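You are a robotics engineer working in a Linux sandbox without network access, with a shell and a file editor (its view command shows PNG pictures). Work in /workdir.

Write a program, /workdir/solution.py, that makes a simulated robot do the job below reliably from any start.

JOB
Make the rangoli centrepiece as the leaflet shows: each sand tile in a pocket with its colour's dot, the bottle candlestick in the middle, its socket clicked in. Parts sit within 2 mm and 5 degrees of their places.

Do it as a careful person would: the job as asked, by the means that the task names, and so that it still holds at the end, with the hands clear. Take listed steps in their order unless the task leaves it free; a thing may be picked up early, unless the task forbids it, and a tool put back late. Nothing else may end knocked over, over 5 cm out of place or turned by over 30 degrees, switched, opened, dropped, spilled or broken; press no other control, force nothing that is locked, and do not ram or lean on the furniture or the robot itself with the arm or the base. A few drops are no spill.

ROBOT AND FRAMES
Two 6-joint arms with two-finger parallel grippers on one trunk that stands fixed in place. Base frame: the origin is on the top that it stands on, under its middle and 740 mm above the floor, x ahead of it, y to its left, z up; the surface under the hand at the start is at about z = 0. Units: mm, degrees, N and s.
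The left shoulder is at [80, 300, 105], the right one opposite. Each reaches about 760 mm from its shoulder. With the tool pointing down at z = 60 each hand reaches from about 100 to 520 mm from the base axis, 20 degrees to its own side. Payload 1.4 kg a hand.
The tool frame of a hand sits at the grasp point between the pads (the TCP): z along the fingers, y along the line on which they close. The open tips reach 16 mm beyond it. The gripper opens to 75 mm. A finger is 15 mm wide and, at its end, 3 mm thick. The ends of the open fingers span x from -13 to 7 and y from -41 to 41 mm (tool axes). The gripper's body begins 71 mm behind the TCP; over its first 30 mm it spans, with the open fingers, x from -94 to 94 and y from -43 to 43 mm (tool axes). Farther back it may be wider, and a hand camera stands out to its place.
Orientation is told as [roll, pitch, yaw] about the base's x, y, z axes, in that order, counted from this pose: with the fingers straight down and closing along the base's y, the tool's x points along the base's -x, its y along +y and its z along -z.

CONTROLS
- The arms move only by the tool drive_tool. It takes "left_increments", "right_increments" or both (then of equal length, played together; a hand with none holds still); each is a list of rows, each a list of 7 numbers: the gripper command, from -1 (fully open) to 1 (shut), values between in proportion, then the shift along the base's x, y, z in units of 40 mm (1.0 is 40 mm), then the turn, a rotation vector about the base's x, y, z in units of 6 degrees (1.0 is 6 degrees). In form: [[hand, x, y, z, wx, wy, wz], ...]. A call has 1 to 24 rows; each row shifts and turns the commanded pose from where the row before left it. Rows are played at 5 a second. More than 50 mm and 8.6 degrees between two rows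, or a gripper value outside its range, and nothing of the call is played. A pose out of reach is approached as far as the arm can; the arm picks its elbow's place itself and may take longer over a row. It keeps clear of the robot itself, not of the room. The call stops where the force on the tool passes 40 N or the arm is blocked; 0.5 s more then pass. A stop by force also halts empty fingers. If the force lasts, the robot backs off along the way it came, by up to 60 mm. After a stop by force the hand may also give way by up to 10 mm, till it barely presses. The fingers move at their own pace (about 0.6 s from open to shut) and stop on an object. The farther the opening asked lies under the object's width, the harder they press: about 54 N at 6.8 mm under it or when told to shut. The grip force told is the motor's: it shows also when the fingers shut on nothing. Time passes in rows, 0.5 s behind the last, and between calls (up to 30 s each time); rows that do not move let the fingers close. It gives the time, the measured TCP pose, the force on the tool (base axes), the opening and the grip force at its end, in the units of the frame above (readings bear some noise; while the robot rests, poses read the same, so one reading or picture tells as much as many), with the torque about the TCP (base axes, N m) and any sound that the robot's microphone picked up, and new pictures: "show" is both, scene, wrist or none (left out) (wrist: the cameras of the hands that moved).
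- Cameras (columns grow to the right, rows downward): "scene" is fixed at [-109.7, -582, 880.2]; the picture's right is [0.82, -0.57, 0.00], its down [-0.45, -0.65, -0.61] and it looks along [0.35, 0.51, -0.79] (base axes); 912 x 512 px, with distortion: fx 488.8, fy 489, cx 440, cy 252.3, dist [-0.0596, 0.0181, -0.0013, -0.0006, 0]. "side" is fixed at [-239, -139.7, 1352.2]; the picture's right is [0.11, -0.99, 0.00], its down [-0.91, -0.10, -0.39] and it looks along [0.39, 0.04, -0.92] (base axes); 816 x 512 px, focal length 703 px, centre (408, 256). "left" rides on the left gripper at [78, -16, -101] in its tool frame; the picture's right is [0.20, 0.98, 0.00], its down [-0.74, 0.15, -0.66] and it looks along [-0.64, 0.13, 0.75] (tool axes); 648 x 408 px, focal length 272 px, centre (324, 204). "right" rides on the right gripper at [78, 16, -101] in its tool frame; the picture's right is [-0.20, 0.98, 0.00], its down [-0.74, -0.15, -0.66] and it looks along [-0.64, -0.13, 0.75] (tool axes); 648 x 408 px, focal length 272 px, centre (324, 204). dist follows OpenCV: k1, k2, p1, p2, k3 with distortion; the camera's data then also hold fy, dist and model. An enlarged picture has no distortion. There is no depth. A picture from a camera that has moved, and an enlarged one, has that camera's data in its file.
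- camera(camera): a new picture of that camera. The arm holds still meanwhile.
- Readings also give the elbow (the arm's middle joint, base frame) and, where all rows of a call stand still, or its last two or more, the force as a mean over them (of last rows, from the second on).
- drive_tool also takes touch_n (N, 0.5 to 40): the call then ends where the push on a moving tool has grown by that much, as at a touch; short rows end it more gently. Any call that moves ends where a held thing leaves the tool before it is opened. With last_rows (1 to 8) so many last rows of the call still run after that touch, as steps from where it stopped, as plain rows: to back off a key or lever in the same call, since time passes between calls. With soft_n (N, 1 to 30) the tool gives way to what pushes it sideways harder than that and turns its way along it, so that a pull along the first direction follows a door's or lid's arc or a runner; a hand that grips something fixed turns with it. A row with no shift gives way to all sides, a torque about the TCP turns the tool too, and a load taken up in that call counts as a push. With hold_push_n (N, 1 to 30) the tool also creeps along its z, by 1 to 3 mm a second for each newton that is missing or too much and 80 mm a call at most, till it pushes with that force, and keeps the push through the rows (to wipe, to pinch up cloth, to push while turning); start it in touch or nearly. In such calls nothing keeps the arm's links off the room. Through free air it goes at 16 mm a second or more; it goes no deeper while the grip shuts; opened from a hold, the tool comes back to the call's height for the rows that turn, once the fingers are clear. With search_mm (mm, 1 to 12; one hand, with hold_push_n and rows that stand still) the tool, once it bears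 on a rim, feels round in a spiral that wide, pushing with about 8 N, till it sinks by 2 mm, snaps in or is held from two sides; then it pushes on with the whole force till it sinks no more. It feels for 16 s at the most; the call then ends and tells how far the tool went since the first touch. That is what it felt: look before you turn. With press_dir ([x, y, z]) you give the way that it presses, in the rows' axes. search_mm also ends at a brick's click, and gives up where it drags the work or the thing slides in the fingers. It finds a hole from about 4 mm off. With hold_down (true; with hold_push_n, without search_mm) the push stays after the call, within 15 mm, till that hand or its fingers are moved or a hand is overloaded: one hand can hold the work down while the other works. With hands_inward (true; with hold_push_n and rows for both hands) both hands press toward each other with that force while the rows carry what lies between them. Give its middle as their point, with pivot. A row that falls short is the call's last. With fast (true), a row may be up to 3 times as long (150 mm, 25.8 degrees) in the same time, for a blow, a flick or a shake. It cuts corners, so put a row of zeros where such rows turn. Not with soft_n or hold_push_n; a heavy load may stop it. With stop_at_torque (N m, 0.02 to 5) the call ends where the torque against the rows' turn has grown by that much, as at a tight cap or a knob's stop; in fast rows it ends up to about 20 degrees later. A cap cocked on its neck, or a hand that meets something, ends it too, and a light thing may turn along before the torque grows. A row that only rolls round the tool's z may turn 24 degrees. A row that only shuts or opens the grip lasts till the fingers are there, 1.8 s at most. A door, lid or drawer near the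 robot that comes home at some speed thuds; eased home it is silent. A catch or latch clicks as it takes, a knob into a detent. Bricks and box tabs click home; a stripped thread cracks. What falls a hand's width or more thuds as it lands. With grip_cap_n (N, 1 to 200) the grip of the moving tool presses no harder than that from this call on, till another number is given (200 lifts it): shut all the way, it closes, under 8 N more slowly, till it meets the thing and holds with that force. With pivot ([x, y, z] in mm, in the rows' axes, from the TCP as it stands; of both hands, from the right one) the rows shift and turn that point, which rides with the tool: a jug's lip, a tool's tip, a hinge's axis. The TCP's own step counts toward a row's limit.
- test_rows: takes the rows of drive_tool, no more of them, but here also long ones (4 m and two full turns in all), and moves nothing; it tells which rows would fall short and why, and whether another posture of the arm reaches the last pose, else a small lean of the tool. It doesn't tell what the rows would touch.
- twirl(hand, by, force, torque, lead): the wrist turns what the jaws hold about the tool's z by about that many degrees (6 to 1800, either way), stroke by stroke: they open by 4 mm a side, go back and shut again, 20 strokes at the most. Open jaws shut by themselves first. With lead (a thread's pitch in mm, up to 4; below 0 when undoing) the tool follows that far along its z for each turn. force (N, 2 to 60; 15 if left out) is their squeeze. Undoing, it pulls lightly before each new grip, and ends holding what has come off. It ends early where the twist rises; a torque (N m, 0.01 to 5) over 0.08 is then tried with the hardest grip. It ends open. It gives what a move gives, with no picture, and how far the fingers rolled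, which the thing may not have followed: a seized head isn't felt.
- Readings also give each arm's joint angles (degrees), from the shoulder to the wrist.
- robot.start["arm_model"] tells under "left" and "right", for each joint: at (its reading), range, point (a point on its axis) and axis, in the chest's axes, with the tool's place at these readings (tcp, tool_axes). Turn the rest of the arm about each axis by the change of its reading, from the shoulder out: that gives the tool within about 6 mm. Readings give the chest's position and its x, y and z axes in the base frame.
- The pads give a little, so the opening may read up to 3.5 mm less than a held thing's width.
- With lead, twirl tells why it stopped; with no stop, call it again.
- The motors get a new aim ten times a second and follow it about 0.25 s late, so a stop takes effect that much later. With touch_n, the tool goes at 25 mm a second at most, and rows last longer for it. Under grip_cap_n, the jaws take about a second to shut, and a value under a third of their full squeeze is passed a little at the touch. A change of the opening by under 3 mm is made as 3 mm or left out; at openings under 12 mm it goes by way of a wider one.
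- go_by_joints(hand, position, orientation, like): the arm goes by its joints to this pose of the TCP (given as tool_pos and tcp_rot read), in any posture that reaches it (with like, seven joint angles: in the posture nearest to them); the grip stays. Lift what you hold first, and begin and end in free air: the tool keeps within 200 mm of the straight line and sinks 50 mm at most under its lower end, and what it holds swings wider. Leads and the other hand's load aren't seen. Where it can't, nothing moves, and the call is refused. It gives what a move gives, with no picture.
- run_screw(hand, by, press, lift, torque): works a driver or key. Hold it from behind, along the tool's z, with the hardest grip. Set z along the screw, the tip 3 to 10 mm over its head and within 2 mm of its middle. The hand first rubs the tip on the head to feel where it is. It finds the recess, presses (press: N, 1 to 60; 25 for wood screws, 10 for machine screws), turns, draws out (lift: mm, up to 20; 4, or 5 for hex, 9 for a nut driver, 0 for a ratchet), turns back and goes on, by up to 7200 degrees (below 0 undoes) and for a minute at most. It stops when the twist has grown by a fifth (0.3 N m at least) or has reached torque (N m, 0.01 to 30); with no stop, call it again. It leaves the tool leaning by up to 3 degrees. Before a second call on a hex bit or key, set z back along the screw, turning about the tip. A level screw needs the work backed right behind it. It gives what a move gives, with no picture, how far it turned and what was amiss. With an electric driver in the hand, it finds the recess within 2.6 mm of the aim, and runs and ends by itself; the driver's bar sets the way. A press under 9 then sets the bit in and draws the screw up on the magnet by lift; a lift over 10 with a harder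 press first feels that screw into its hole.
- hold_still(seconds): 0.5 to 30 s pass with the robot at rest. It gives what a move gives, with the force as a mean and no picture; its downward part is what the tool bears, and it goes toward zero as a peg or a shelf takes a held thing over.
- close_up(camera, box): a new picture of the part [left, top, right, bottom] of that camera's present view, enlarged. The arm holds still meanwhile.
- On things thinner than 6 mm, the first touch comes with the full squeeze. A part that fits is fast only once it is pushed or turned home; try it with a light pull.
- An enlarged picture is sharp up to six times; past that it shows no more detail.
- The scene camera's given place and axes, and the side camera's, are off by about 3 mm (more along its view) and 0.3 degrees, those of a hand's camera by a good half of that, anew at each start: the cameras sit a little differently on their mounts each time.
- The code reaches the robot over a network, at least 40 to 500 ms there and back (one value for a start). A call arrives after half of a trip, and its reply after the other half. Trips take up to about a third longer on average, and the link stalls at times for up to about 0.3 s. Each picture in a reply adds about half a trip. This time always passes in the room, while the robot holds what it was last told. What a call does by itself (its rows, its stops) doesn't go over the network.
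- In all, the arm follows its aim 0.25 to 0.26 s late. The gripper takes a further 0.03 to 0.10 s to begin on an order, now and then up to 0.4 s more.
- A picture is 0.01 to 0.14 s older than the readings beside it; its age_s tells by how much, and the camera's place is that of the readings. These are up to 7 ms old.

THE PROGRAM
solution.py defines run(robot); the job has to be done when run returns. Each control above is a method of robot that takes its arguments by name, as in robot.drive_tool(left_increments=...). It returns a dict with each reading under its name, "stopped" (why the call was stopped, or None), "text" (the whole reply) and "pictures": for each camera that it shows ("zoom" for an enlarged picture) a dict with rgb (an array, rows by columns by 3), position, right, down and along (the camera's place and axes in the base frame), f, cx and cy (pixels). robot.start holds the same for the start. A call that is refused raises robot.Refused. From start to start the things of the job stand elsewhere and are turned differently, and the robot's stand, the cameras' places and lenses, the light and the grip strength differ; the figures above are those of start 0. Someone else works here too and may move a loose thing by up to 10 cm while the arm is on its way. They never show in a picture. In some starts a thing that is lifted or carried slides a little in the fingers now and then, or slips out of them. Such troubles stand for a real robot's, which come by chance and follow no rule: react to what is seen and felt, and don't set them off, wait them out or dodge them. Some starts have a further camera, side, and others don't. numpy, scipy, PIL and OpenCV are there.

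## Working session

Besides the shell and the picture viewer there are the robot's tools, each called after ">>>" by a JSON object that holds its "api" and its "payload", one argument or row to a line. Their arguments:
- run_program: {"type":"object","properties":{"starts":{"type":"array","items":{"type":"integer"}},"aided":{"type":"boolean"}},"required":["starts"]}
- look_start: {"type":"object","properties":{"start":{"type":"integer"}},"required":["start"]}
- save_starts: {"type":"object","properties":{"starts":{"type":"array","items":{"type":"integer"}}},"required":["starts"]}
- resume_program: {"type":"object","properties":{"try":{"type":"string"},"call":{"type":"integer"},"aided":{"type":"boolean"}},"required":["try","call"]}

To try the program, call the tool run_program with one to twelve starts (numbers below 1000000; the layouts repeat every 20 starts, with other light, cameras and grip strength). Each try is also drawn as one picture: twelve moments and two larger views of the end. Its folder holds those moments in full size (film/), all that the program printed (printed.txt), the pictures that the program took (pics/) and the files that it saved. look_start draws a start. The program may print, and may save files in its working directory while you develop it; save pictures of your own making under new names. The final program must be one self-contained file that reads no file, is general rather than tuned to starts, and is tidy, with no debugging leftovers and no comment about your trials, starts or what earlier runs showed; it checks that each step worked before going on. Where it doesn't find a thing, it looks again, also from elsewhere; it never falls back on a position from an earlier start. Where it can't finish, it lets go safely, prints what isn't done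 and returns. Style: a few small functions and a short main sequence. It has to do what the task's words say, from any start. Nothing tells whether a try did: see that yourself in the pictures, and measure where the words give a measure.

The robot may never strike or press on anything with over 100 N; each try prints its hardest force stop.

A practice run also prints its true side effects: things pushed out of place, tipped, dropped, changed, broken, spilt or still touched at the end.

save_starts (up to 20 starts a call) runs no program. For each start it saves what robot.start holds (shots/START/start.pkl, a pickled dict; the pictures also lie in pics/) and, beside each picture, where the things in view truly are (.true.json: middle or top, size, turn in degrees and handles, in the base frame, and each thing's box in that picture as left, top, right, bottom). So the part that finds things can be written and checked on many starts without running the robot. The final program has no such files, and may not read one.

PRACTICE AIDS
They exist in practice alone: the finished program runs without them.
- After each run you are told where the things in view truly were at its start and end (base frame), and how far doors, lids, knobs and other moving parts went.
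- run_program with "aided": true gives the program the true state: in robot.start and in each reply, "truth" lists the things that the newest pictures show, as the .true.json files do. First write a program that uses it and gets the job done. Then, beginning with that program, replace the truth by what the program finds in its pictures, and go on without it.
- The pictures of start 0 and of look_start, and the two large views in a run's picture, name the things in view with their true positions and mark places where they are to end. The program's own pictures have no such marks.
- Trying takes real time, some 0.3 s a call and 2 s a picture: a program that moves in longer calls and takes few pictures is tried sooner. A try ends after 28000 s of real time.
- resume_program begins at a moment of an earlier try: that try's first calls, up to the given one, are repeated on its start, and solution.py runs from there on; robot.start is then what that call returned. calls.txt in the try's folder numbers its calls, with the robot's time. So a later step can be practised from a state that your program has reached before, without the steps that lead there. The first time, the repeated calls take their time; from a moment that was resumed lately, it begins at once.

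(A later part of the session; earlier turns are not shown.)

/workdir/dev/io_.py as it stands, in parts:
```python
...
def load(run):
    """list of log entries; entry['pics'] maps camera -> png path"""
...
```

```bash
cd /workdir; sed -n 1010,1487p solution.py
```

```text
    def aim_at(self, target, arm=None):
        """Bring an arm, by default the nearer one, to where its camera sees the target; gives the arm."""
        arm, room = arm or min(self.arms, key=lambda arm: norm(target - arm_base(arm.hand))), self.wary_room()
        self.travel(arm, viewpoint(arm, target, room), room)
        return arm

    def survey(self):
        room = self.wary_room()
        for arm in self.arms:
            side = SIDE[arm.hand]
            for swing, shoulder, elbow, turn, roll in SURVEY:
                self.travel(arm, np.array([side * swing, shoulder, elbow, 84, side * turn, side * roll]), room)
                yield arm.look()

    def explore(self):
        """Calibrate on the slate, first from high up and then from nearer, and map the table."""
        for arm in self.arms:
            arm.errors = ERROR_MEAN.copy()
        views, sightings, known = list(self.survey()), [], 0
        for arm in self.arms:
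            arm.cast = arm.gain = colour_cast([view for view in views if view.arm is arm])
        for wanted in (4, 5):
            for arm in self.arms:
                for _ in range(wanted):
                    sightings += self.sight_slate(views[known:])
                    known = len(views)
                    if self.slate is None:
                        raise Trouble("the slate was not found")
                    views.append(self.aim_at(self.slate[:3, 3], arm).look(self.rim()))
            self.slate = calibrate(self.arms, sightings, self.slate)
            for view in views:
                view.update()
            self.map_table(views)
            self.places = self.read_places([view for view, _ in sightings])
            self.take_stock(views)
        return self

    def map_table(self, views):
        """Note the furniture and the table's extent; walls may stand along its edges."""
        self.green, self.parts = ever_seen(views, "green"), []
        solids, table = furniture(self.green, views), convex(cv2.erode(self.green, np.ones((15, 15)))) > 0
        self.tall = [solid for solid in solids if solid[0].height > 20]
        self.fixed = np.maximum(height_map(solids), leaflet_heights(views, self.green | (height_map(solids) > 0)))
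        self.table = table & (MAP_POINTS[..., 0] > 60) & (MAP_POINTS[..., 0] < 680)
        x, y, _ = MAP_POINTS[table].T
        for arm in self.arms:
            arm.walls = max(x.max(), 680), min(y.min(), -540), max(y.max(), 540)

    def sight_slate(self, views):
        sightings = []
        for view in views:
            S = see_slate([view], self.slate)
            if S is not None:
                self.slate = pose(*S[:2, 3], SLATE_TOP, rz=heading(S)) if self.slate is None else self.slate
                sightings.append((view, inv(view.T) @ S))
        return sightings

    def read_places(self, views):
        """The pockets, each for the colour that its dot shows, and the places of the candlestick's parts."""
        places = []
        for form, colours, first, radius, dot in [("petal", ("yellow", "red"), 0, 70, 74),
                                                  ("diamond", ("white", "blue"), 30, 95, 95)]:
            turns = range(first, 360, 60)
            dots = apply(self.slate, [(dot * cos(turn), dot * sin(turn), -POCKET_DEPTH) for turn in turns])
            votes = [sum(sample(view.mask(colour), view.pixels(dots)).astype(int) for view in views)
                     for colour in colours]
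            places += [SimpleNamespace(kind=f"{colours[k]} {form}", T=pose(rz=turn) @ pose(radius, 0, -POCKET_DEPTH),
                                       slide=POCKET_DEPTH) for turn, k in zip(turns, np.argmax(votes, 0))]
        return places + [SimpleNamespace(kind=kind, T=pose(z=z), slide=slide) for kind, (z, slide) in STACK.items()]

    def missing(self, kind):
        return sum(place.kind == kind for place in self.places) - sum(part.kind == kind for part in self.parts)

    def open_places(self):
        return [place for place in self.places if not any(part.place is place for part in self.parts)]

    def slate_in(self, view):
        """The slate's pose as this picture has it; None unless it is level, as a fit to a few dots may not be."""
        S = see_slate([view], self.slate)
        return S if S is not None and tilt(S) < 1.2 else None

    def follow_slate(self, S):
        """Take note if the slate, seen at S, has been moved with all that is on it; tells whether it has."""
        if S is None or norm(between(self.slate, S)[[0, 1, 5]] * [1, 1, 2]) < 8 + abs(S[2, 3] - SLATE_TOP):
            return False
        self.slate = pose(*S[:2, 3], SLATE_TOP, rz=heading(S))
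        for part in self.parts:
            part.T = self.slate @ part.place.T if part.place else part.T
        return True

    def is_gone(self, part, views):
        """Whether the pictures that should show the part show neither its colours nor its edges."""
        others = self.solids([part])
        shares = {view: colour_share(view, part.kind, part.T, others) for view in views}
        views = [view for view in views if shares[view] is not None and view.scale(part.T[:3, 3]) > 1]
        return bool(views) and max(shares[view] for view in views) < 0.15 and fit_edges(
            views, SHAPES[part.kind], part.T, RESTING, 6, others)[1] < 0.5

    def take_stock(self, views):
        """Forget the parts that are gone and add those that are newly seen; tells whether anything has changed."""
        before = self.stock()
        self.follow_slate(self.slate_in(views[-1]))
        for part in [part for part in self.parts if self.is_gone(part, views)]:
            if part.place:
                part.place = None
            else:
                self.forget(part)
        for kind, colours in KEYS:
            sights = [sight for view in views * (self.missing(kind) > 0)
                      for sight in sightings_of(view, kind, colours, self.floor)]
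            for sight in sorted(sights, key=lambda sight: -sight.score):
                if self.missing(kind) > 0 and not self.explained(sight):
                    sight.score = confirm(sight, views, self.tall) * sight.score ** (0.25 * (kind != 'bottle'))
                    (self.parts if sight.score > 0.68 else self.doubts).append(sight)
        return before != self.stock()

    def stock(self):
        return [id(self.slate)] + [(id(part), id(part.place)) for part in self.parts]

    def explained(self, sight):
        return any(explains(part, sight) for part in self.parts)

    def forget(self, part):
        """Strike a part off, and note where to look for it first."""
        self.parts = [other for other in self.parts if other is not part]
        self.doubts += [SimpleNamespace(kind=part.kind, T=pose(*RNG.normal(size=2) * off) @ part.T, score=2 - off / 100)
                        for off in (0, 30, 60)]

    def search(self):
        """Look round till no part is missing: where one may be, then where the table was hidden, then all over."""
        unseen = (self.green == 0) & (self.heights() == 0) & self.table & (MAP_POINTS[..., 0] < 620)
        for attempt in range(30):
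            lost = [kind for kind in SHAPES if self.missing(kind) > 0]
            self.doubts = sorted((doubt for doubt in self.doubts if doubt.kind in lost), key=lambda doubt: doubt.score)
            if not lost:
                return
            if attempt in (12, 24):
                self.take_stock(list(self.survey()))
                continue
            if self.doubts and self.doubts[-1].score > RNG.uniform(0.3, 0.7):
                target = self.doubts.pop().T[:3, 3]
            else:
                target = MAP_POINTS.reshape(-1, 3)[cv2.blur(np.float32(unseen), (15, 15)).argmax()]
            unseen &= norm(MAP_POINTS - target, axis=2) > 70
            with suppress(Trouble):
                self.take_stock([self.aim_at(np.r_[target[:2], 15]).look()])
        raise Trouble("not found: " + ", ".join(lost))

    def free_spots(self):
        """Level places on the table or a tray with room for any part."""
        heights, reach = self.heights(), disc(41)
        level = (cv2.dilate(heights, reach) == cv2.erode(heights, reach)) & (
            (heights == TRAY_FLOOR) | (cv2.erode(self.green, reach) > 0))
        return np.c_[MAP_POINTS[level][:, :2], heights[level]][::23]

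    def lift(self, part):
        """How far a part has to rise to be clear of what it stands in or on."""
        return LIFT + (STACK[part.kind][1] if part.kind in STACK and part.T[2, 3] > 60 else 0)

    def plan(self, wanted):
        """The best move toward filling one of these places; what lies loose on the slate, or in the way, goes first."""
        def near(parts, T, radius):
            return [[part] for part in parts if norm((part.T - T)[:2, 3]) < radius]

        loose, kinds = [part for part in self.parts if part.place is None], {place.kind for place in wanted}
        due, later = ([part for part in loose if (part.kind in kinds) == now] for now in (True, False))
        later.sort(key=lambda part: norm((part.T - due[0].T)[:2, 3]))
        for parts in near(loose, self.slate, SLATE_RADIUS) + [due] + near(later, due[0].T, 110):
            if options := self.options(parts, parts[0].kind in kinds):
                return min(options, key=lambda move: move.price + RNG.uniform(0, 0.5))
        raise Trouble(f"no arm can bring the {due[0].kind} to its place")

    def options(self, parts, due):
        """Moves of one of these parts: home if they are due, and to a free spot if that is barred or awkward."""
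        places = [place for place in self.open_places() if any(place.kind == part.kind for part in parts)]
        room = self.room_at(self.slate @ places[0].T, parts[0] if len(parts) == 1 else None)
        sets = [(arm, place, holds(arm, place.kind, self.slate @ place.T, room, place.slide + LIFT))
                for place, arm in product(places, self.arms)]
        rooms = [self.room_at(part.T, part) for part in parts]
        for among in (None, range(len(GRASPS[form_of(parts[0].kind)]))):
            takes = [(arm, part, holds(arm, part.kind, part.T, room, self.lift(part), among))
                     for part, room in zip(parts, rooms) for arm in self.arms]
            if any(price < 14 for _, _, take in takes for price, _ in take.values()):
                break
        pairs = [(take, put) for take, put in product(takes, sets)
                 if take[2] and put[2] and take[1].kind == put[1].kind]
        direct = [move for (arm, part, take), (other, place, put) in pairs if due and arm is other
                  for move in moves(arm, part, take, place, put)]
        return direct if any(move.price < 17 for move in direct) else direct + self.detours(pairs)

    def detours(self, pairs):
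        """Moves to a free spot from which one arm or the other can bring the part home."""
        room, spots, options = Room(self.heights()), self.free_spots(), []
        for _ in range(1500 * bool(pairs)):
            (arm, part, take), (other, place, put) = pairs[RNG.integers(len(pairs))]
            ways = norm(spots - part.T[:3, 3], axis=1) + norm(spots - (self.slate @ place.T)[:3, 3], axis=1)
            pick = min(RNG.integers(len(spots), size=8), key=lambda k: ways[k])
            T = pose(*spots[pick], rz=RNG.uniform(0, 360))
            first = moves(arm, part, take, None, holds(arm, part.kind, T, room, LIFT, take))
            then = first and moves(other, part, holds(other, part.kind, T, room, LIFT, put), place, put)
            if then:
                options.append(min(first, key=lambda move: move.price))
                options[-1].price += min(move.price for move in then) + ways[pick] / 100
            if len(options) > 25:
                break
        return options


# ---------------------------------------------------------------- moving a part

def measure_part(bench, arm, part, wide):
    """Find the part's pose anew from a wide picture and an enlarged one; strike it off if they do not show it."""
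    others, shape = bench.solids([part]), SHAPES[part.kind]
    T, share = fit_edges([wide], shape, part.T, RESTING, 7, others)
    if share > 0.35:
        T, share = fit_edges([arm.look(corners_of(part.kind, T))], shape, T, [1.5, 1.5, 1.5, 0.4, 0.4, 2], 3, others)
    if share < 0.48:
        bench.forget(part)
        raise Trouble(f"the {part.kind} is not where it was")
    part.T = T


def off_neck(views, T, goal):
    """How far the ring at T lies off the bottle's axis; no other part has so much play in its place."""
    bottle = goal @ pose(z=STACK["bottle"][0] - STACK["ring"][0])
    bottle, share = fit_edges(views, SHAPES["bottle"], bottle, [2, 2, 1, 0.4, 0.4, 0.1], 4, [(SHAPES["ring"], T)])
    return norm(apply(inv(bottle) @ T, [0, 0, SHAPES["ring"].height / 2])[:2]) if share > 0.5 else 0


def check_seat(bench, arm, part, place):
    """Count the part as placed if it is seen to sit right; the slate in the same picture serves as the mark."""
    wide, others = arm.look(), bench.solids([part])
    S = bench.slate_in(wide)
    goal = (bench.slate if S is None else S) @ place.T
    near = arm.look(corners_of(part.kind, goal))
    T, share = fit_edges([near], SHAPES[part.kind], goal, SET_IN, 5, others)
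    clicked = part.kind == "socket" and "snap" in arm.heard
    if clicked or share < 0.55 and part.kind in STACK and (colour_share(wide, part.kind, goal, others) or 0) > 0.5:
        T = goal
    elif share < 0.55:
        raise Trouble(f"the {part.kind} is not seen in its place")
    part.T, rise = T, (corners_of(part.kind, T) - corners_of(part.kind, goal))[:, 2]
    if (np.abs(rise).max() > 3.5 or norm((T - goal)[:2, 3]) > 3 or tilt(inv(goal) @ T) > 4
            or part.kind == "ring" and share >= 0.55 and off_neck([wide, near], T, goal) > 1.6):
        raise Trouble(f"the {part.kind} does not sit right")
    part.place, part.T = place, bench.slate @ place.T


def measure_load(arm):
    """Find anew how the part sits in the fingers; between the pads it can slide down, and turn about their line."""
    part, shape = arm.load, SHAPES[arm.load.kind]
    view = arm.look(corners_of(part.kind, arm.tool @ part.held))
    view.T, view.tool = inv(view.tool) @ view.T, np.eye(4)
    T, share = fit_edges([view], shape, part.held, HELD, 6)
    for slide in np.arange(0, min(shape.height / 2, 25), 4) if share < 0.6 else ():
        slid = fit_edges([view], shape, part.held @ pose(z=-slide), SLID, 10)[0]
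        slid, found = fit_edges([view], shape, slid, HELD, 3)
        T, share = (slid, found - 0.15) if found - 0.15 > share else (T, share)
    if share < 0.45:
        raise Trouble(f"the {part.kind} cannot be made out in the fingers")
    part.held = T


def measure_slate(bench, arm):
    """The slate's pose as this camera has it now; once the bottle stands on it, that serves as the mark."""
    S = bench.slate_in(arm.look())
    if bench.follow_slate(S):
        raise Trouble("the slate has been moved")
    stack = {part.kind: part for part in bench.parts if part.place and part.kind in STACK}
    if arm.load.kind in STACK and stack:
        T = (bench.slate if S is None else S) @ stack["bottle"].place.T
        view = arm.look(apply(T @ pose(z=55), prism(circle(0, 0, 27), 115).skin))
        others = bench.solids([stack["bottle"], stack.get("socket")])
        others.append((SHAPES[arm.load.kind], arm.tool @ arm.load.held))
        shape = CANDLESTICK if "socket" in stack else SHAPES["bottle"]
        B, share = fit_edges([view], shape, T, [3, 3, 2, 0.7, 0.7, 0.1], 5, others)
        S = B @ inv(stack["bottle"].place.T) if share > 0.5 else None
    if S is None:
        raise Trouble(f"the place for the {arm.load.kind} cannot be made out")
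    return S


def let_go(arm, width):
    arm.grip(width + 14)
    arm.load = None
    arm.shift(np.r_[arm.tool[:3, :3] @ STANDOFF[:3, 3], 0, 0, 0])


def approach(bench, move):
    """Bring the hand before the part and measure it: from there, or first from elsewhere if it is hidden from there."""
    arm, part, before = move.arm, move.part, move.grasp.T @ STANDOFF
    arm.opening, part.T = move.grasp.opening, move.start
    eye = apply(part.T @ before, arm.mount[:3, 3])
    screened = hidden(corners_of(part.kind, part.T), eye, triangles_of(bench.tall)).mean() > 0.3
    if screened:
        bench.aim_at(apply(part.T, [0, 0, SHAPES[part.kind].height + 3]), arm)
    else:
        bench.travel(arm, arm.angles(part.T @ before))
    wide = arm.look()
    if bench.take_stock([wide]):
        raise Trouble("something has been moved")
    measure_part(bench, arm, part, wide)
    barred = price_of(arm, move.grasp, part.T, bench.room_at(part.T, part), pose()) == np.inf
    if barred and norm(between(move.start, part.T)) > 3:
        raise Trouble(f"the {part.kind} needs another grasp")
    if screened:
        bench.travel(arm, arm.angles(part.T @ before))


def pick_up(bench, move):
    """Grip the part and lift it."""
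    arm, part, way = move.arm, move.part, move.grasp
    with suppress(Trouble):
        arm.settle(part.T @ way.T @ pose(z=-14), 1.5)
        arm.settle(part.T @ way.T, 0.8)
        arm.grip(0)
    bench.forget(part)
    if not (way.width - 5 if way.exact else 15) < arm.width < way.width + (1 if way.exact else 3):
        let_go(arm, max(way.width, arm.width - 10))
        raise Trouble(f"the fingers missed the {part.kind}")
    arm.load, part.held, part.index = part, inv(arm.tool) @ part.T, move.index
    arm.shift([0, 0, bench.lift(part), 0, 0, 0], 6)
    if part.kind in STACK:
        with suppress(Trouble):
            measure_load(arm)
        arm.shift([0, 0, max(0, part.T[2, 3] + bench.lift(part) - (arm.tool @ part.held)[2, 3]), 0, 0, 0], 6)


def press_home(arm, goal):
    """Lower the held part until it bears; tells whether it is home. The arm's flex hides part of a gap."""
    def home():
        return arm.off(goal)[2] + max(arm.force[2] / 7, 1.9) < 3.2

    with suppress(Trouble):
        arm.shift([0, 0, -arm.off(goal)[2] - 4, 0, 0, 0], 3)
        if not home():
            arm.shift(np.r_[-0.7 * arm.off(goal)[:2], -2.5, 0, 0, 0])
    return home()


def slide_home(arm, goal):
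    """Lower the held part along the candlestick, in short steps that keep it on the axis; tells whether it is home.

    The bottle tips easily, so only the socket is pressed, till it snaps in, and the ring lightly, which centres it.
    """
    off, lag, snaps, arm.heard = arm.off(goal), 0, arm.load.kind == "socket", ""
    with suppress(Trouble):
        while "snap" not in arm.heard and off[2] > {"socket": -9, "ring": -0.5}.get(arm.load.kind, 2):
            if norm(off[:2]) > 5 or lag > (20 if snaps and off[2] < 7 else 4.5):
                break
            step = np.clip(off[2] - 1, 2, 5)
            arm.shift(np.r_[-0.6 * off[:2], -step, 0, 0, 0], 3)
            lag, off = lag + step + arm.off(goal)[2] - off[2], arm.off(goal)
    return "snap" in arm.heard if snaps else off[2] < 5


def set_in(bench, move):
    """Bring the held part over its place, line it up and press it home.

    A tile that keeps missing is aimed a little short or long, as the camera is least sure along its line of sight.
    """
    arm, part = move.arm, move.part
    above = pose(z=move.place.slide + LIFT) @ move.goal
    bench.travel(arm, arm.angles(above @ inv(part.held)))
    for nudge in (0, 0, -1.5, 1.5):
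        measure_load(arm)
        goal = measure_slate(bench, arm) @ inv(bench.slate) @ move.goal
        sight = (goal - arm.tool @ arm.mount)[:2, 3]
        aim = pose(*nudge * (part.kind in TILES) * sight / norm(sight)) @ goal @ inv(part.held)
        arm.settle(pose(z=move.place.slide + 8) @ aim, 1.5)
        arm.settle(pose(z=move.place.slide + 3) @ aim, 0.6)
        if slide_home(arm, goal) if goal[2, 3] > 60 else press_home(arm, goal):
            return release(bench, arm, goal, move.place)
        arm.shift([0, 0, move.place.slide + 8, 0, 0, 0])
        arm.settle(above @ inv(part.held), 2)
    raise Trouble(f"the {part.kind} does not go into its place")


def set_aside(bench, arm, goal):
    """Stand the held part on a free spot."""
    bench.travel(arm, arm.angles(pose(z=LIFT) @ goal @ inv(arm.load.held)))
    with suppress(Trouble):
        measure_load(arm)
    arm.settle(pose(z=6) @ goal @ inv(arm.load.held), 1.5)
    press_home(arm, goal)
    release(bench, arm, goal, None)


def release(bench, arm, goal, place):
    """Ease any push, let go and look how the part stands."""
    part = arm.load
    if arm.force[2] > 4:
        arm.shift([0, 0, 2, 0, 0, 0])
    let_go(arm, arm.width + 1)
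    part.T, bench.doubts = goal, []
    bench.parts.append(part)
    if place:
        check_seat(bench, arm, part, place)
    else:
        measure_part(bench, arm, part, arm.look())


def carry_out(bench, move):
    """Make a move; till a part is home, the poses tried count against trying them again."""
    arm, part = move.arm, move.part
    move.arm.tried += [move.start @ move.grasp.T, move.goal @ move.grasp.T]
    approach(bench, move)
    pick_up(bench, move)
    if move.place:
        set_in(bench, move)
        move.arm.tried = []
    else:
        set_aside(bench, move.arm, move.goal)


def free_hand(bench, arm):
    """After trouble: note a part that has slipped out, or stand the held one on the nearest free spot."""
    part = arm.load
    arm.grip(0)
    if arm.width < 12:
        part.T, arm.load, bench.doubts = arm.tool @ part.held, None, []
        return bench.forget(part)
    room = Room(bench.heights())
    for spot in sorted(bench.free_spots(), key=lambda spot: norm(spot - arm.tool[:3, 3])):
        for _, goal in holds(arm, part.kind, pose(*spot, rz=RNG.uniform(0, 360)), room, LIFT, [part.index]).values():
            return set_aside(bench, arm, goal)
    let_go(arm, arm.width)


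# ---------------------------------------------------------------- the job

MOST_STEPS, MOST_REPEATS, MOST_SEARCHES = 70, 6, 3


def look_again(bench):
    """Check from another side each part that lies at an open place of its kind."""
    for part, place in product(bench.parts, bench.open_places()):
        if part.place is None and part.kind == place.kind and norm((part.T - bench.slate @ place.T)[:2, 3]) < 8:
            with suppress(Trouble):
                check_seat(bench, bench.aim_at(middle_of(part)), part, place)


def next_step(bench):
    """Do the next thing that the leaflet asks for; tells whether all is done."""
    for arm in bench.arms:
        if arm.load:
            free_hand(bench, arm)
    bench.search()
    look_again(bench)
    for step in STEPS:
        if places := [place for place in bench.open_places() if place.kind.endswith(step)]:
            bench.search()
            carry_out(bench, bench.plan(places))
            return False
    bench.take_stock([bench.aim_at(point).look(bench.rim()) for point in bench.rim(20, 80)[::12]])
    return not bench.open_places()


def run(robot):
    arms, bench, done, troubles = [Arm(robot, hand) for hand in SIDE], None, False, Counter()
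    for arm in arms:
        arm.swing([np.r_[arm.q[0], -15, arm.q[2:]], arm.rest])
    for _ in range(MOST_STEPS):
        try:
            bench = bench or Bench(arms).explore()
            done = next_step(bench)
        except Exception as trouble:
            print("Trouble:", trouble)
            troubles[str(trouble).partition(":")[0]] += 1
        if done or max(troubles.values(), default=0) > MOST_REPEATS or troubles["not found"] >= MOST_SEARCHES:
            break
    if not done:
        print("Not done:", ", ".join(place.kind for place in bench.open_places()) if bench else "all of it")
    for arm in arms if bench else ():
        with suppress(Trouble):
            if arm.load:
                free_hand(bench, arm)
            bench.travel(arm, arm.rest, bench.wary_room())
```

```bash
cd /workdir; ls runs/046_start30006 runs/046_start30006/pics | head -40; ls runs/046_start30006/pics/*.png | wc -l; tail -5 runs/046_start30006/calls.txt; cat dev/t74.py; cat dev/wides.py; grep -i -n "stop" runs/046_start30006/calls.txt | head
```

```text
runs/046_start30006:
calls.txt
film
film.png
pics
printed.txt
solution.py

runs/046_start30006/pics:
000_left.json
000_left.png
000_right.json
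000_right.png
000_scene.json
000_scene.png
000_side.json
000_side.png
006_left.json
006_left.png
009_left.json
009_left.png
011_left.json
011_left.png
014_left.json
014_left.png
016_left.json
016_left.png
019_left.json
019_left.png
021_left.json
021_left.png
024_left.json
024_left.png
026_left.json
026_left.png
029_left.json
029_left.png
033_right.json
033_right.png
035_right.json
235
581 1505.5 s drive_tool
582 1505.6 s camera
583 1510.5 s drive_tool
584 1512.4 s drive_tool
585 1514.3 s drive_tool
from off import *
import pickle
run='044_start20018';R=f'/workdir/runs/{run}/pics/'
names=sorted((os.path.basename(f)[:-4] for f in glob.glob(R+'*.png')),key=lambda n:int(n.split('_')[0]))
names=[n for n in names if not n.startswith('000')]
st=pickle.load(open('/workdir/shots/20018/start.pkl','rb'))
A={h:Arm(SimpleNamespace(start=st),h) for h in SIDE}
print(names[:85])
# second exploration: 20 wide pictures, then 18 enlarged ones
i=next(k for k in range(21,80) if all(not n.endswith('zoom') for n in names[k:k+20]))
order=['left']*4+['right']*4+['left']*5+['right']*5
V=[View(A[n.split('_')[1]],pic(R+n+'.png')) for n in names[i:i+20]]+[View(A[h],pic(R+n+'.png')) for h,n in zip(order,names[i+20:i+38])]
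for h in A: A[h].cast=A[h].gain=colour_cast([v for v in V[:20] if v.arm is A[h]])
b=Bench(list(A.values()));sg=b.sight_slate(V);b.slate=calibrate(b.arms,sg,b.slate)
for v in V: v.update()
b.map_table(V);b.places=b.read_places([v for v,_ in sg]);b.take_stock(V)
print(F(b.slate[:3,3]),heading(b.slate),[(p.kind,F(p.T[:3,3],0)) for p in b.parts])
mast=prism(circle(0,0,65),600)
good=sorted(V,key=lambda v:-v.contains(v.pixels(np.array([[0,0,0],[0,0,50],[0,0,100.],[0,0,150]])),15).sum()-v.scale(np.zeros(3))/10)[:6]
save([overlay(v,[(prism(circle(0,0,65),40),pose()),(prism(circle(0,0,20),300),pose())]) for v in good],3)
for a in b.arms: a.robot=None
for p in b.parts: p.view=None
b.doubts=[]
pickle.dump((b,good),open('b20018.pkl','wb'))
import glob,sys,os,cv2,numpy as np
r=sys.argv[1];a,b=int(sys.argv[2]),int(sys.argv[3]);ims=[]
for f in sorted(glob.glob(f'/workdir/runs/{r}/pics/*.png'),key=lambda f:int(os.path.basename(f).split('_')[0])):
    n=int(os.path.basename(f).split('_')[0])
    if a<=n<=b:
        im=cv2.resize(cv2.imread(f),(280,176),interpolation=cv2.INTER_AREA);cv2.putText(im,os.path.basename(f)[:-4],(5,20),0,.6,(255,255,0),2);ims.append(im)
while len(ims)%7: ims.append(ims[0]*0)
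cv2.imwrite('/workdir/v/a.png',np.vstack([np.hstack(ims[k:k+7]) for k in range(0,len(ims),7)]))
```

```bash
cd /workdir; cat > dev/t80.py <<'E'
import glob,json,os,numpy as np
R='/workdir/runs/046_start30006/pics/'
fs=sorted(glob.glob(R+'*.json'),key=lambda f:int(os.path.basename(f).split('_')[0]))
from collections import Counter
for f in fs[4:]:
    d=json.load(open(f))
    print(os.path.basename(f)[:-5],np.round(d['position']).astype(int).tolist(),end=' | ')
print(); print(d)
E
python dev/t80.py; cat dev/off.py; ls shots/30006 shots/30006/pics; python -c "
import json,glob
for f in glob.glob('/workdir/shots/30006/pics/*scene.true.json'):
    for t in (lambda d: d if isinstance(d,list) else d.get('things',d))(json.load(open(f))): print(t)
" | cut -c1-200 | head -30
```

```text
006_left [275, 322, 531] | 009_left [220, 189, 445] | 011_left [152, 107, 528] | 014_left [41, 55, 515] | 016_left [102, 226, 289] | 019_left [291, 171, 439] | 021_left [195, 386, 432] | 024_left [261, 475, 437] | 026_left [42, 476, 424] | 029_left [127, 307, 293] | 033_right [273, -322, 530] | 035_right [222, -190, 440] | 038_right [156, -106, 528] | 040_right [41, -56, 517] | 043_right [100, -226, 287] | 045_right [295, -172, 437] | 048_right [192, -388, 430] | 050_right [263, -475, 436] | 053_right [45, -475, 423] | 055_right [126, -309, 291] | 061_zoom [270, 0, 361] | 063_zoom [200, -18, 357] | 067_zoom [203, 47, 339] | 070_zoom [291, -10, 340] | 077_zoom [286, -66, 360] | 081_zoom [85, -110, 343] | 085_zoom [255, -110, 340] | 089_zoom [211, -110, 340] | 095_zoom [236, -74, 225] | 098_zoom [214, -71, 227] | 101_zoom [280, -60, 250] | 103_zoom [351, -40, 232] | 105_zoom [266, -30, 251] | 110_zoom [251, -28, 266] | 114_zoom [253, -74, 257] | 118_zoom [240, -11, 245] | 120_zoom [264, -130, 236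] | 122_zoom [317, -75, 266] | 125_right [110, -283, 224] | 127_right [256, -268, 267] | 129_right [106, -305, 218] | 132_right [225, -282, 241] | 138_left [163, 665, 210] | 140_left [167, 739, 231] | 144_left [423, 275, 251] | 148_right [290, -328, 200] | 154_left [565, 144, 216] | 158_left [273, 322, 531] | 160_left [220, 186, 441] | 162_left [154, 107, 532] | 164_left [42, 57, 517] | 166_left [100, 225, 287] | 169_left [292, 170, 437] | 171_left [195, 388, 432] | 173_left [260, 476, 439] | 175_left [41, 471, 423] | 177_left [127, 311, 293] | 181_right [274, -321, 529] | 184_right [220, -192, 442] | 186_right [153, -104, 528] | 188_right [44, -60, 516] | 190_right [99, -227, 286] | 192_right [294, -171, 436] | 195_right [195, -388, 430] | 197_right [261, -475, 436] | 199_right [44, -477, 423] | 201_right [127, -309, 293] | 206_left [278, 263, 218] | 209_left [342, 762, 242] | 212_left [325, 244, 232] | 215_left [577, 570, 109] | 218_left [146, 672, 334] | 220_left [246, 720, 213] | 223_right [179, -364, 248] | 226_right [230, -237, 232] | 228_right [246, -311, 226] | 232_left [267, 216, 244] | 234_left [272, 320, 531] | 236_left [218, 190, 442] | 239_left [152, 106, 530] | 241_left [41, 55, 516] | 244_left [102, 227, 288] | 246_left [292, 168, 437] | 248_left [194, 386, 434] | 250_left [261, 477, 437] | 253_left [43, 475, 425] | 255_left [127, 307, 291] | 258_right [274, -322, 529] | 260_right [220, -189, 440] | 262_right [155, -108, 531] | 264_right [43, -56, 514] | 266_right [101, -228, 287] | 269_right [293, -172, 436] | 271_right [194, -390, 427] | 273_right [263, -474, 439] | 275_right [46, -478, 423] | 277_right [126, -307, 293] | 279_right [150, -291, 246] | 281_right [434, -341, 255] | 285_right [174, -684, 209] | 288_right [248, -354, 205] | 293_left [510, 565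, 244] | 300_left [179, 674, 260] | 302_left [82, 684, 217] | 305_left [491, 330, 244] | 308_left [519, 585, 211] | 314_right [256, -288, 226] | 319_left [466, 37, 252] | 323_left [242, 304, 228] | 325_left [292, 583, 211] | 327_left [413, 689, 213] | 330_left [328, 282, 238] | 332_left [273, 320, 530] | 334_left [221, 188, 445] | 336_left [150, 107, 528] | 338_left [44, 58, 514] | 341_left [98, 224, 291] | 343_left [295, 170, 438] | 345_left [194, 388, 432] | 347_left [261, 472, 439] | 349_left [43, 476, 422] | 351_left [126, 308, 293] | 354_right [274, -322, 530] | 356_right [221, -190, 440] | 358_right [153, -104, 530] | 360_right [43, -59, 516] | 363_right [99, -227, 286] | 365_right [295, -172, 436] | 367_right [193, -389, 429] | 369_right [262, -474, 437] | 371_right [44, -478, 422] | 373_right [127, -307, 292] | 377_left [51, 658, 294] | 382_left [270, 753, 218] | 385_left [442, 589, 241] | 389_right [206, -275, 203] | 392_right [176, -319, 250] | 397_left [266, 106, 210] | 402_right [558, -268, 246] | 405_right [215, -649, 208] | 407_right [320, -507, 197] | 410_right [522, -158, 228] | 413_right [578, -224, 280] | 418_left [271, 320, 529] | 420_left [219, 188, 444] | 422_left [152, 105, 530] | 424_left [43, 58, 514] | 426_left [26, 306, 297] | 428_left [293, 168, 438] | 430_left [195, 388, 432] | 432_left [258, 476, 439] | 434_left [45, 474, 424] | 436_left [129, 308, 292] | 439_right [276, -321, 528] | 441_right [220, -191, 442] | 444_right [152, -106, 530] | 446_right [44, -58, 516] | 448_right [99, -228, 285] | 450_right [292, -172, 437] | 452_right [196, -387, 430] | 454_right [260, -476, 438] | 456_right [44, -476, 422] | 458_right [127, -308, 291] | 460_right [253, -356, 264] | 462_right [294, -433, 221] | 466_right [214, -273, 257] | 473_left [101, 656, 201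] | 476_left [138, 740, 203] | 480_right [211, -298, 253] | 486_left [433, 299, 202] | 489_left [536, 133, 242] | 492_left [299, 256, 209] | 496_right [196, -381, 209] | 500_left [366, 749, 245] | 502_left [305, 250, 202] | 504_left [542, 528, 211] | 508_left [213, 766, 219] | 511_left [274, 320, 529] | 513_left [219, 187, 444] | 515_left [152, 107, 531] | 517_left [43, 57, 516] | 519_left [100, 226, 289] | 521_left [292, 171, 438] | 523_left [194, 387, 431] | 525_left [261, 474, 439] | 527_left [42, 475, 422] | 529_left [126, 309, 295] | 532_right [273, -321, 528] | 534_right [220, -191, 441] | 536_right [155, -104, 530] | 539_right [43, -59, 513] | 541_right [100, -226, 290] | 543_right [294, -173, 435] | 545_right [194, -388, 430] | 547_right [263, -474, 438] | 549_right [44, -477, 423] | 551_right [125, -308, 292] | 554_left [272, 94, 233] | 557_right [238, -262, 198] | 560_right [425, -286, 215] | 565_right [271, -335, 220] | 568_right [347, -482, 227] | 571_right [539, -64, 250] | 576_left [546, 600, 236] | 580_right [294, -464, 222] | 583_right [138, -294, 227] | 585_right [338, -216, 240] | 590_left [271, 321, 526] | 592_left [221, 191, 444] | 594_left [152, 102, 530] | 596_left [43, 56, 516] | 598_left [102, 227, 289] | 600_left [291, 170, 438] | 602_left [194, 387, 430] | 604_left [262, 473, 440] | 606_left [42, 476, 423] | 608_left [126, 307, 292] | 611_right [274, -322, 530] | 613_right [221, -192, 441] | 615_right [154, -105, 530] | 617_right [40, -57, 512] | 619_right [103, -228, 286] | 621_right [292, -173, 436] | 624_right [194, -387, 433] | 626_right [261, -472, 435] | 628_right [45, -480, 420] | 630_right [128, -307, 292] | 632_right [559, -160, 244] | 635_right [560, -230, 296] | 638_right [529, -223, 236] | 641_right [224, -297, 263] | 
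{'position': [223.5, -296.6, 262.9], 'right': [0.9923, -0.0471, 0.1146], 'down': [-0.0914, -0.9028, 0.4201], 'along': [0.0837, -0.4275, -0.9002], 'f': 271.5, 'cx': 324.0, 'cy': 204.0, 'age_s': 0.035}
"""offline helpers"""
import os,glob,json,numpy as np
os.environ['OMP_NUM_THREADS']='1'
from io_ import load,pic
from PIL import Image
np.set_printoptions(precision=2,suppress=True,linewidth=200)
_src=''.join(open(f).read() for f in sorted(glob.glob('/workdir/dev/p[0-9]_*.py')))
open('/workdir/dev/main.py','w').write(_src)
from main import *
import main
def fake_arms(L):
    A={}
    for h in('left','right'):
        r=L[0]['r'];rx,ry,rz=r[h+'_tcp_rot']
        T=pose(*r[h+'_tool_pos'],rz=rz)@pose(ry=ry)@pose(rx=rx)@FINGERS_DOWN
        A[h]=SimpleNamespace(hand=h,width=75,play=0,errors=ERROR_MEAN.copy(),mount=inv(T)@camera_pose(pic(L[0]['pics'][h])),gain=np.ones(3),cast=np.ones(3))
    return A
def views_of(L,A):
    V={}
    for e in L[1:]:
        for h in A:
            if h+'_width' in e['r']: A[h].width=e['r'][h+'_width']
        for c,f in e['pics'].items():
            h=e['kw'].get('camera') if c=='zoom' else c
            if h in A: V[e['n']]=View(A[h],pic(f))
    return V
def truth(s):
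    seen={}
    for f in glob.glob(f'/workdir/shots/{s%20}/pics/*.true.json'):
        for t in json.load(open(f))['things']: seen[(t['name'],tuple(t['centre']))]=t
    return list(seen.values())
def save(ims,cols,name='a'):
    h=max(i.shape[0] for i in ims);w=max(i.shape[1] for i in ims);W=np.zeros((h*((len(ims)+cols-1)//cols),w*cols,3),np.uint8)
    for k,i in enumerate(ims): W[(k//cols)*h:(k//cols)*h+i.shape[0],(k%cols)*w:(k%cols)*w+i.shape[1]]=i
    Image.fromarray(W).save(f'/workdir/v/{name}.png')
def cal_run(name,ns=None):
    L=load(name);A=fake_arms(L);V=views_of(L,A);S=None;sg=[]
    for n,v in V.items():
        if v.f>300 or (ns and n not in ns): continue
        s=see_slate([v],S)
        if s is not None:
            S=s if S is None else S;sg.append((v,inv(v.T)@s))
    S=calibrate(list(A.values()),sg,S)
    for v in V.values(): v.update()
    return L,A,V,S,sg
def overlay(view,items,k=1.0,fingers=False):
    im=cv2.resize(view.rgb,None,fx=k,fy=k,interpolation=cv2.INTER_CUBIC)
    for shape,T in items:
        eye=view.T[:3,3];P=shape.edges(T,eye)[0]
        P=P[in_sight(view,P,items)]
        for p in (view.pixels(P)+.5)*k-.5:
            if abs(p).max()<5000: cv2.circle(im,tuple(np.round(p*16).astype(int)),20,(0,255,255),-1,cv2.LINE_AA,4)
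    if fingers:
        for t in blockers(view,[]): cv2.polylines(im,[np.round((view.pixels(t)+.5)*k).astype(np.int32)],True,(255,0,255),1)
    return im
def bench_of(r,D=None):
    import pickle
    D=D or pickle.load(open('/workdir/dev/surv2.pkl','rb'));A,V,S=D[r]
    L=load(r);st=dict(L[0]['r']);st['pictures']={k:pic(v) for k,v in L[0]['pics'].items()}
    b=Bench([Arm(SimpleNamespace(start=st),h) for h in SIDE]);b.slate=S;V=list(V.values());[v.__dict__.pop('colours',0) for v in V];b.map_table(V)
    for a in b.arms: a.errors=A[a.hand].errors
    b.places=b.read_places(V);b.take_stock(V);b.V=V
    return b
def map_pic(b,box,k=6):
    H=b.heights();im=np.dstack([np.clip(H*8,0,255),b.green*70,np.clip(H*2,0,255)]).astype(np.uint8)
    (i0,i1),(j0,j1)=cells(np.array([[box[0],box[2]],[box[1],box[3]]]))
    return cv2.resize(im[i0:i1,j0:j1][::-1,::-1].copy(),None,fx=k,fy=k,interpolation=0)
def replay(run):
    """views of a run with the calibration that it used"""
    import pickle
    L=load(run);A=fake_arms(L);fs=sorted(glob.glob(f'/workdir/runs/{run}/bench*.pkl'),key=lambda f:int(f.split('bench')[-1][:-4]))
    b=pickle.load(open(fs[0],'rb'))
    for a in b.arms: A[a.hand].errors=a.errors
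    b.fixed=b.fixed.astype(np.float32)
    return L,views_of(L,A),b
shots/30006:
pics
start.pkl

shots/30006/pics:
000_left.json
000_left.png
000_left.true.json
000_right.json
000_right.png
000_right.true.json
000_scene.json
000_scene.png
000_scene.true.json
000_side.json
000_side.png
000_side.true.json
{'name': 'rangoli slate', 'centre': [288.0, -57.0, 10.0], 'size': [248.0, 248.0, 20.0], 'yaw': -96.0, 'tilt': 0, 'foot_top_z': [0.0, 20.0], 'box': [405, 217, 521, 299]}
{'name': 'red petal tile', 'centre': [259.0, 264.0, 15.0], 'size': [56.0, 30.0, 18.0], 'yaw': -10.0, 'tilt': 0, 'foot_top_z': [6.0, 24.0], 'box': [394, 358, 420, 380]}
{'name': 'yellow petal tile', 'centre': [338.0, 190.0, 15.0], 'size': [56.0, 30.0, 18.0], 'yaw': 6.0, 'tilt': 0, 'foot_top_z': [6.0, 24.0], 'box': [372, 318, 400, 337]}
{'name': 'red petal tile', 'centre': [443.0, 258.0, 15.0], 'size': [56.0, 30.0, 18.0], 'yaw': 7.0, 'tilt': 0, 'foot_top_z': [6.0, 24.0], 'box': [305, 327, 333, 345]}
{'name': 'yellow petal tile', 'centre': [255.0, 148.0, 15.0], 'size': [56.0, 30.0, 18.0], 'yaw': 174.0, 'tilt': 0, 'foot_top_z': [6.0, 24.0], 'box': [423, 318, 449, 336]}
{'name': 'red petal tile', 'centre': [353.0, 319.0, 15.0], 'size': [56.0, 30.0, 18.0], 'yaw': 7.0, 'tilt': 0, 'foot_top_z': [6.0, 24.0], 'box': [330, 365, 360, 385]}
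{'name': 'yellow petal tile', 'centre': [457.0, 124.0, 15.0], 'size': [56.0, 30.0, 18.0], 'yaw': 6.0, 'tilt': 0, 'foot_top_z': [6.0, 24.0], 'box': [337, 279, 361, 296]}
{'name': 'blue diamond tile', 'centre': [332.0, 128.0, 15.0], 'size': [40.0, 24.0, 18.0], 'yaw': 148.0, 'tilt': 0, 'foot_top_z': [6.0, 24.0], 'box': [398, 298, 410, 317]}
{'name': 'white diamond tile', 'centre': [261.0, 322.0, 15.0], 'size': [40.0, 24.0, 18.0], 'yaw': 4.0, 'tilt': 0, 'foot_top_z': [6.0, 24.0], 'box': [380, 386, 403, 402]}
{'name': 'blue diamond tile', 'centre': [441.0, 200.0, 15.0], 'size': [40.0, 24.0, 18.0], 'yaw': 4.0, 'tilt': 0, 'foot_top_z': [6.0, 24.0], 'box': [325, 309, 345, 323]}
{'name': 'white diamond tile', 'centre': [257.0, 206.0, 15.0], 'size': [40.0, 24.0, 18.0], 'yaw': 1.0, 'tilt': 0, 'foot_top_z': [6.0, 24.0], 'box': [412, 339, 432, 355]}
{'name': 'blue diamond tile', 'centre': [351.0, 261.0, 15.0], 'size': [40.0, 24.0, 18.0], 'yaw': 4.0, 'tilt': 0, 'foot_top_z': [6.0, 24.0], 'box': [351, 345, 372, 361]}
{'name': 'white diamond tile', 'centre': [445.0, 316.0, 15.0], 'size': [40.0, 24.0, 18.0], 'yaw': -6.0, 'tilt': 0, 'foot_top_z': [6.0, 24.0], 'box': [292, 350, 310, 366]}
{'name': 'striped stubby bottle', 'centre': [341.0, -342.0, 81.0], 'size': [54.0, 54.0, 150.0], 'yaw': 90.0, 'tilt': 0, 'foot_top_z': [6.0, 156.0], 'box': [474, 124, 498, 187]}
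{'name': 'orange neck ring', 'centre': [245.0, -301.0, 12.0], 'size': [46.0, 46.0, 12.0], 'yaw': -33.0, 'tilt': 0, 'foot_top_z': [6.0, 18.0], 'box': [507, 191, 528, 205]}
{'name': 'drip dish', 'centre': [473.0, -371.0, 6.0], 'size': [56.0, 56.0, 11.0], 'yaw': 128.0, 'tilt': 0, 'foot_top_z': [0.0, 11.0], 'box': [429, 156, 451, 170]}
```

View /workdir/runs/046_start30006/film.png

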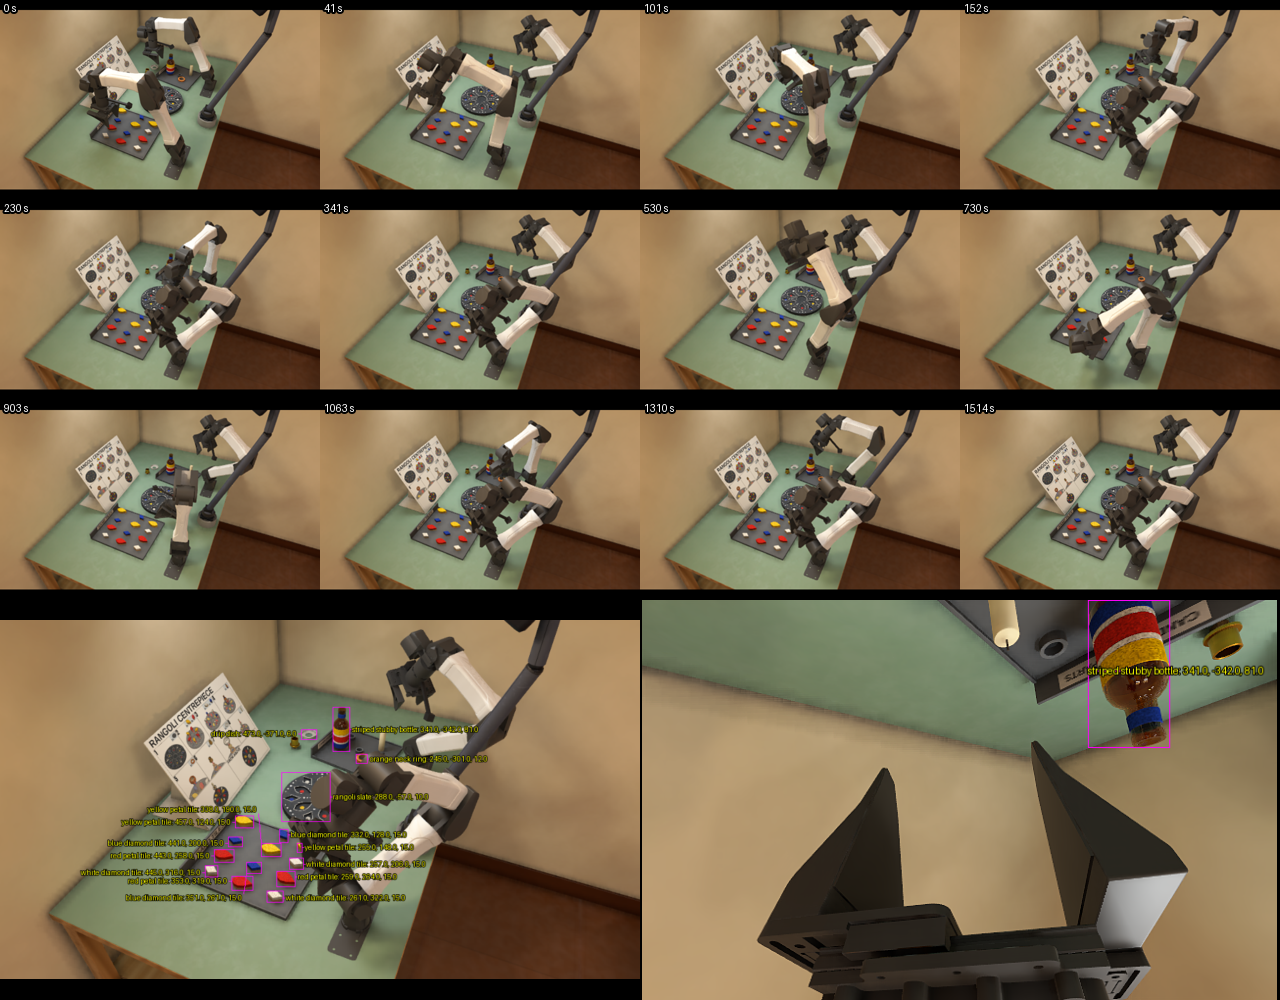

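```bash
cd /workdir; python dev/wides.py 046_start30006 0 135
```

```text
(no output)
```

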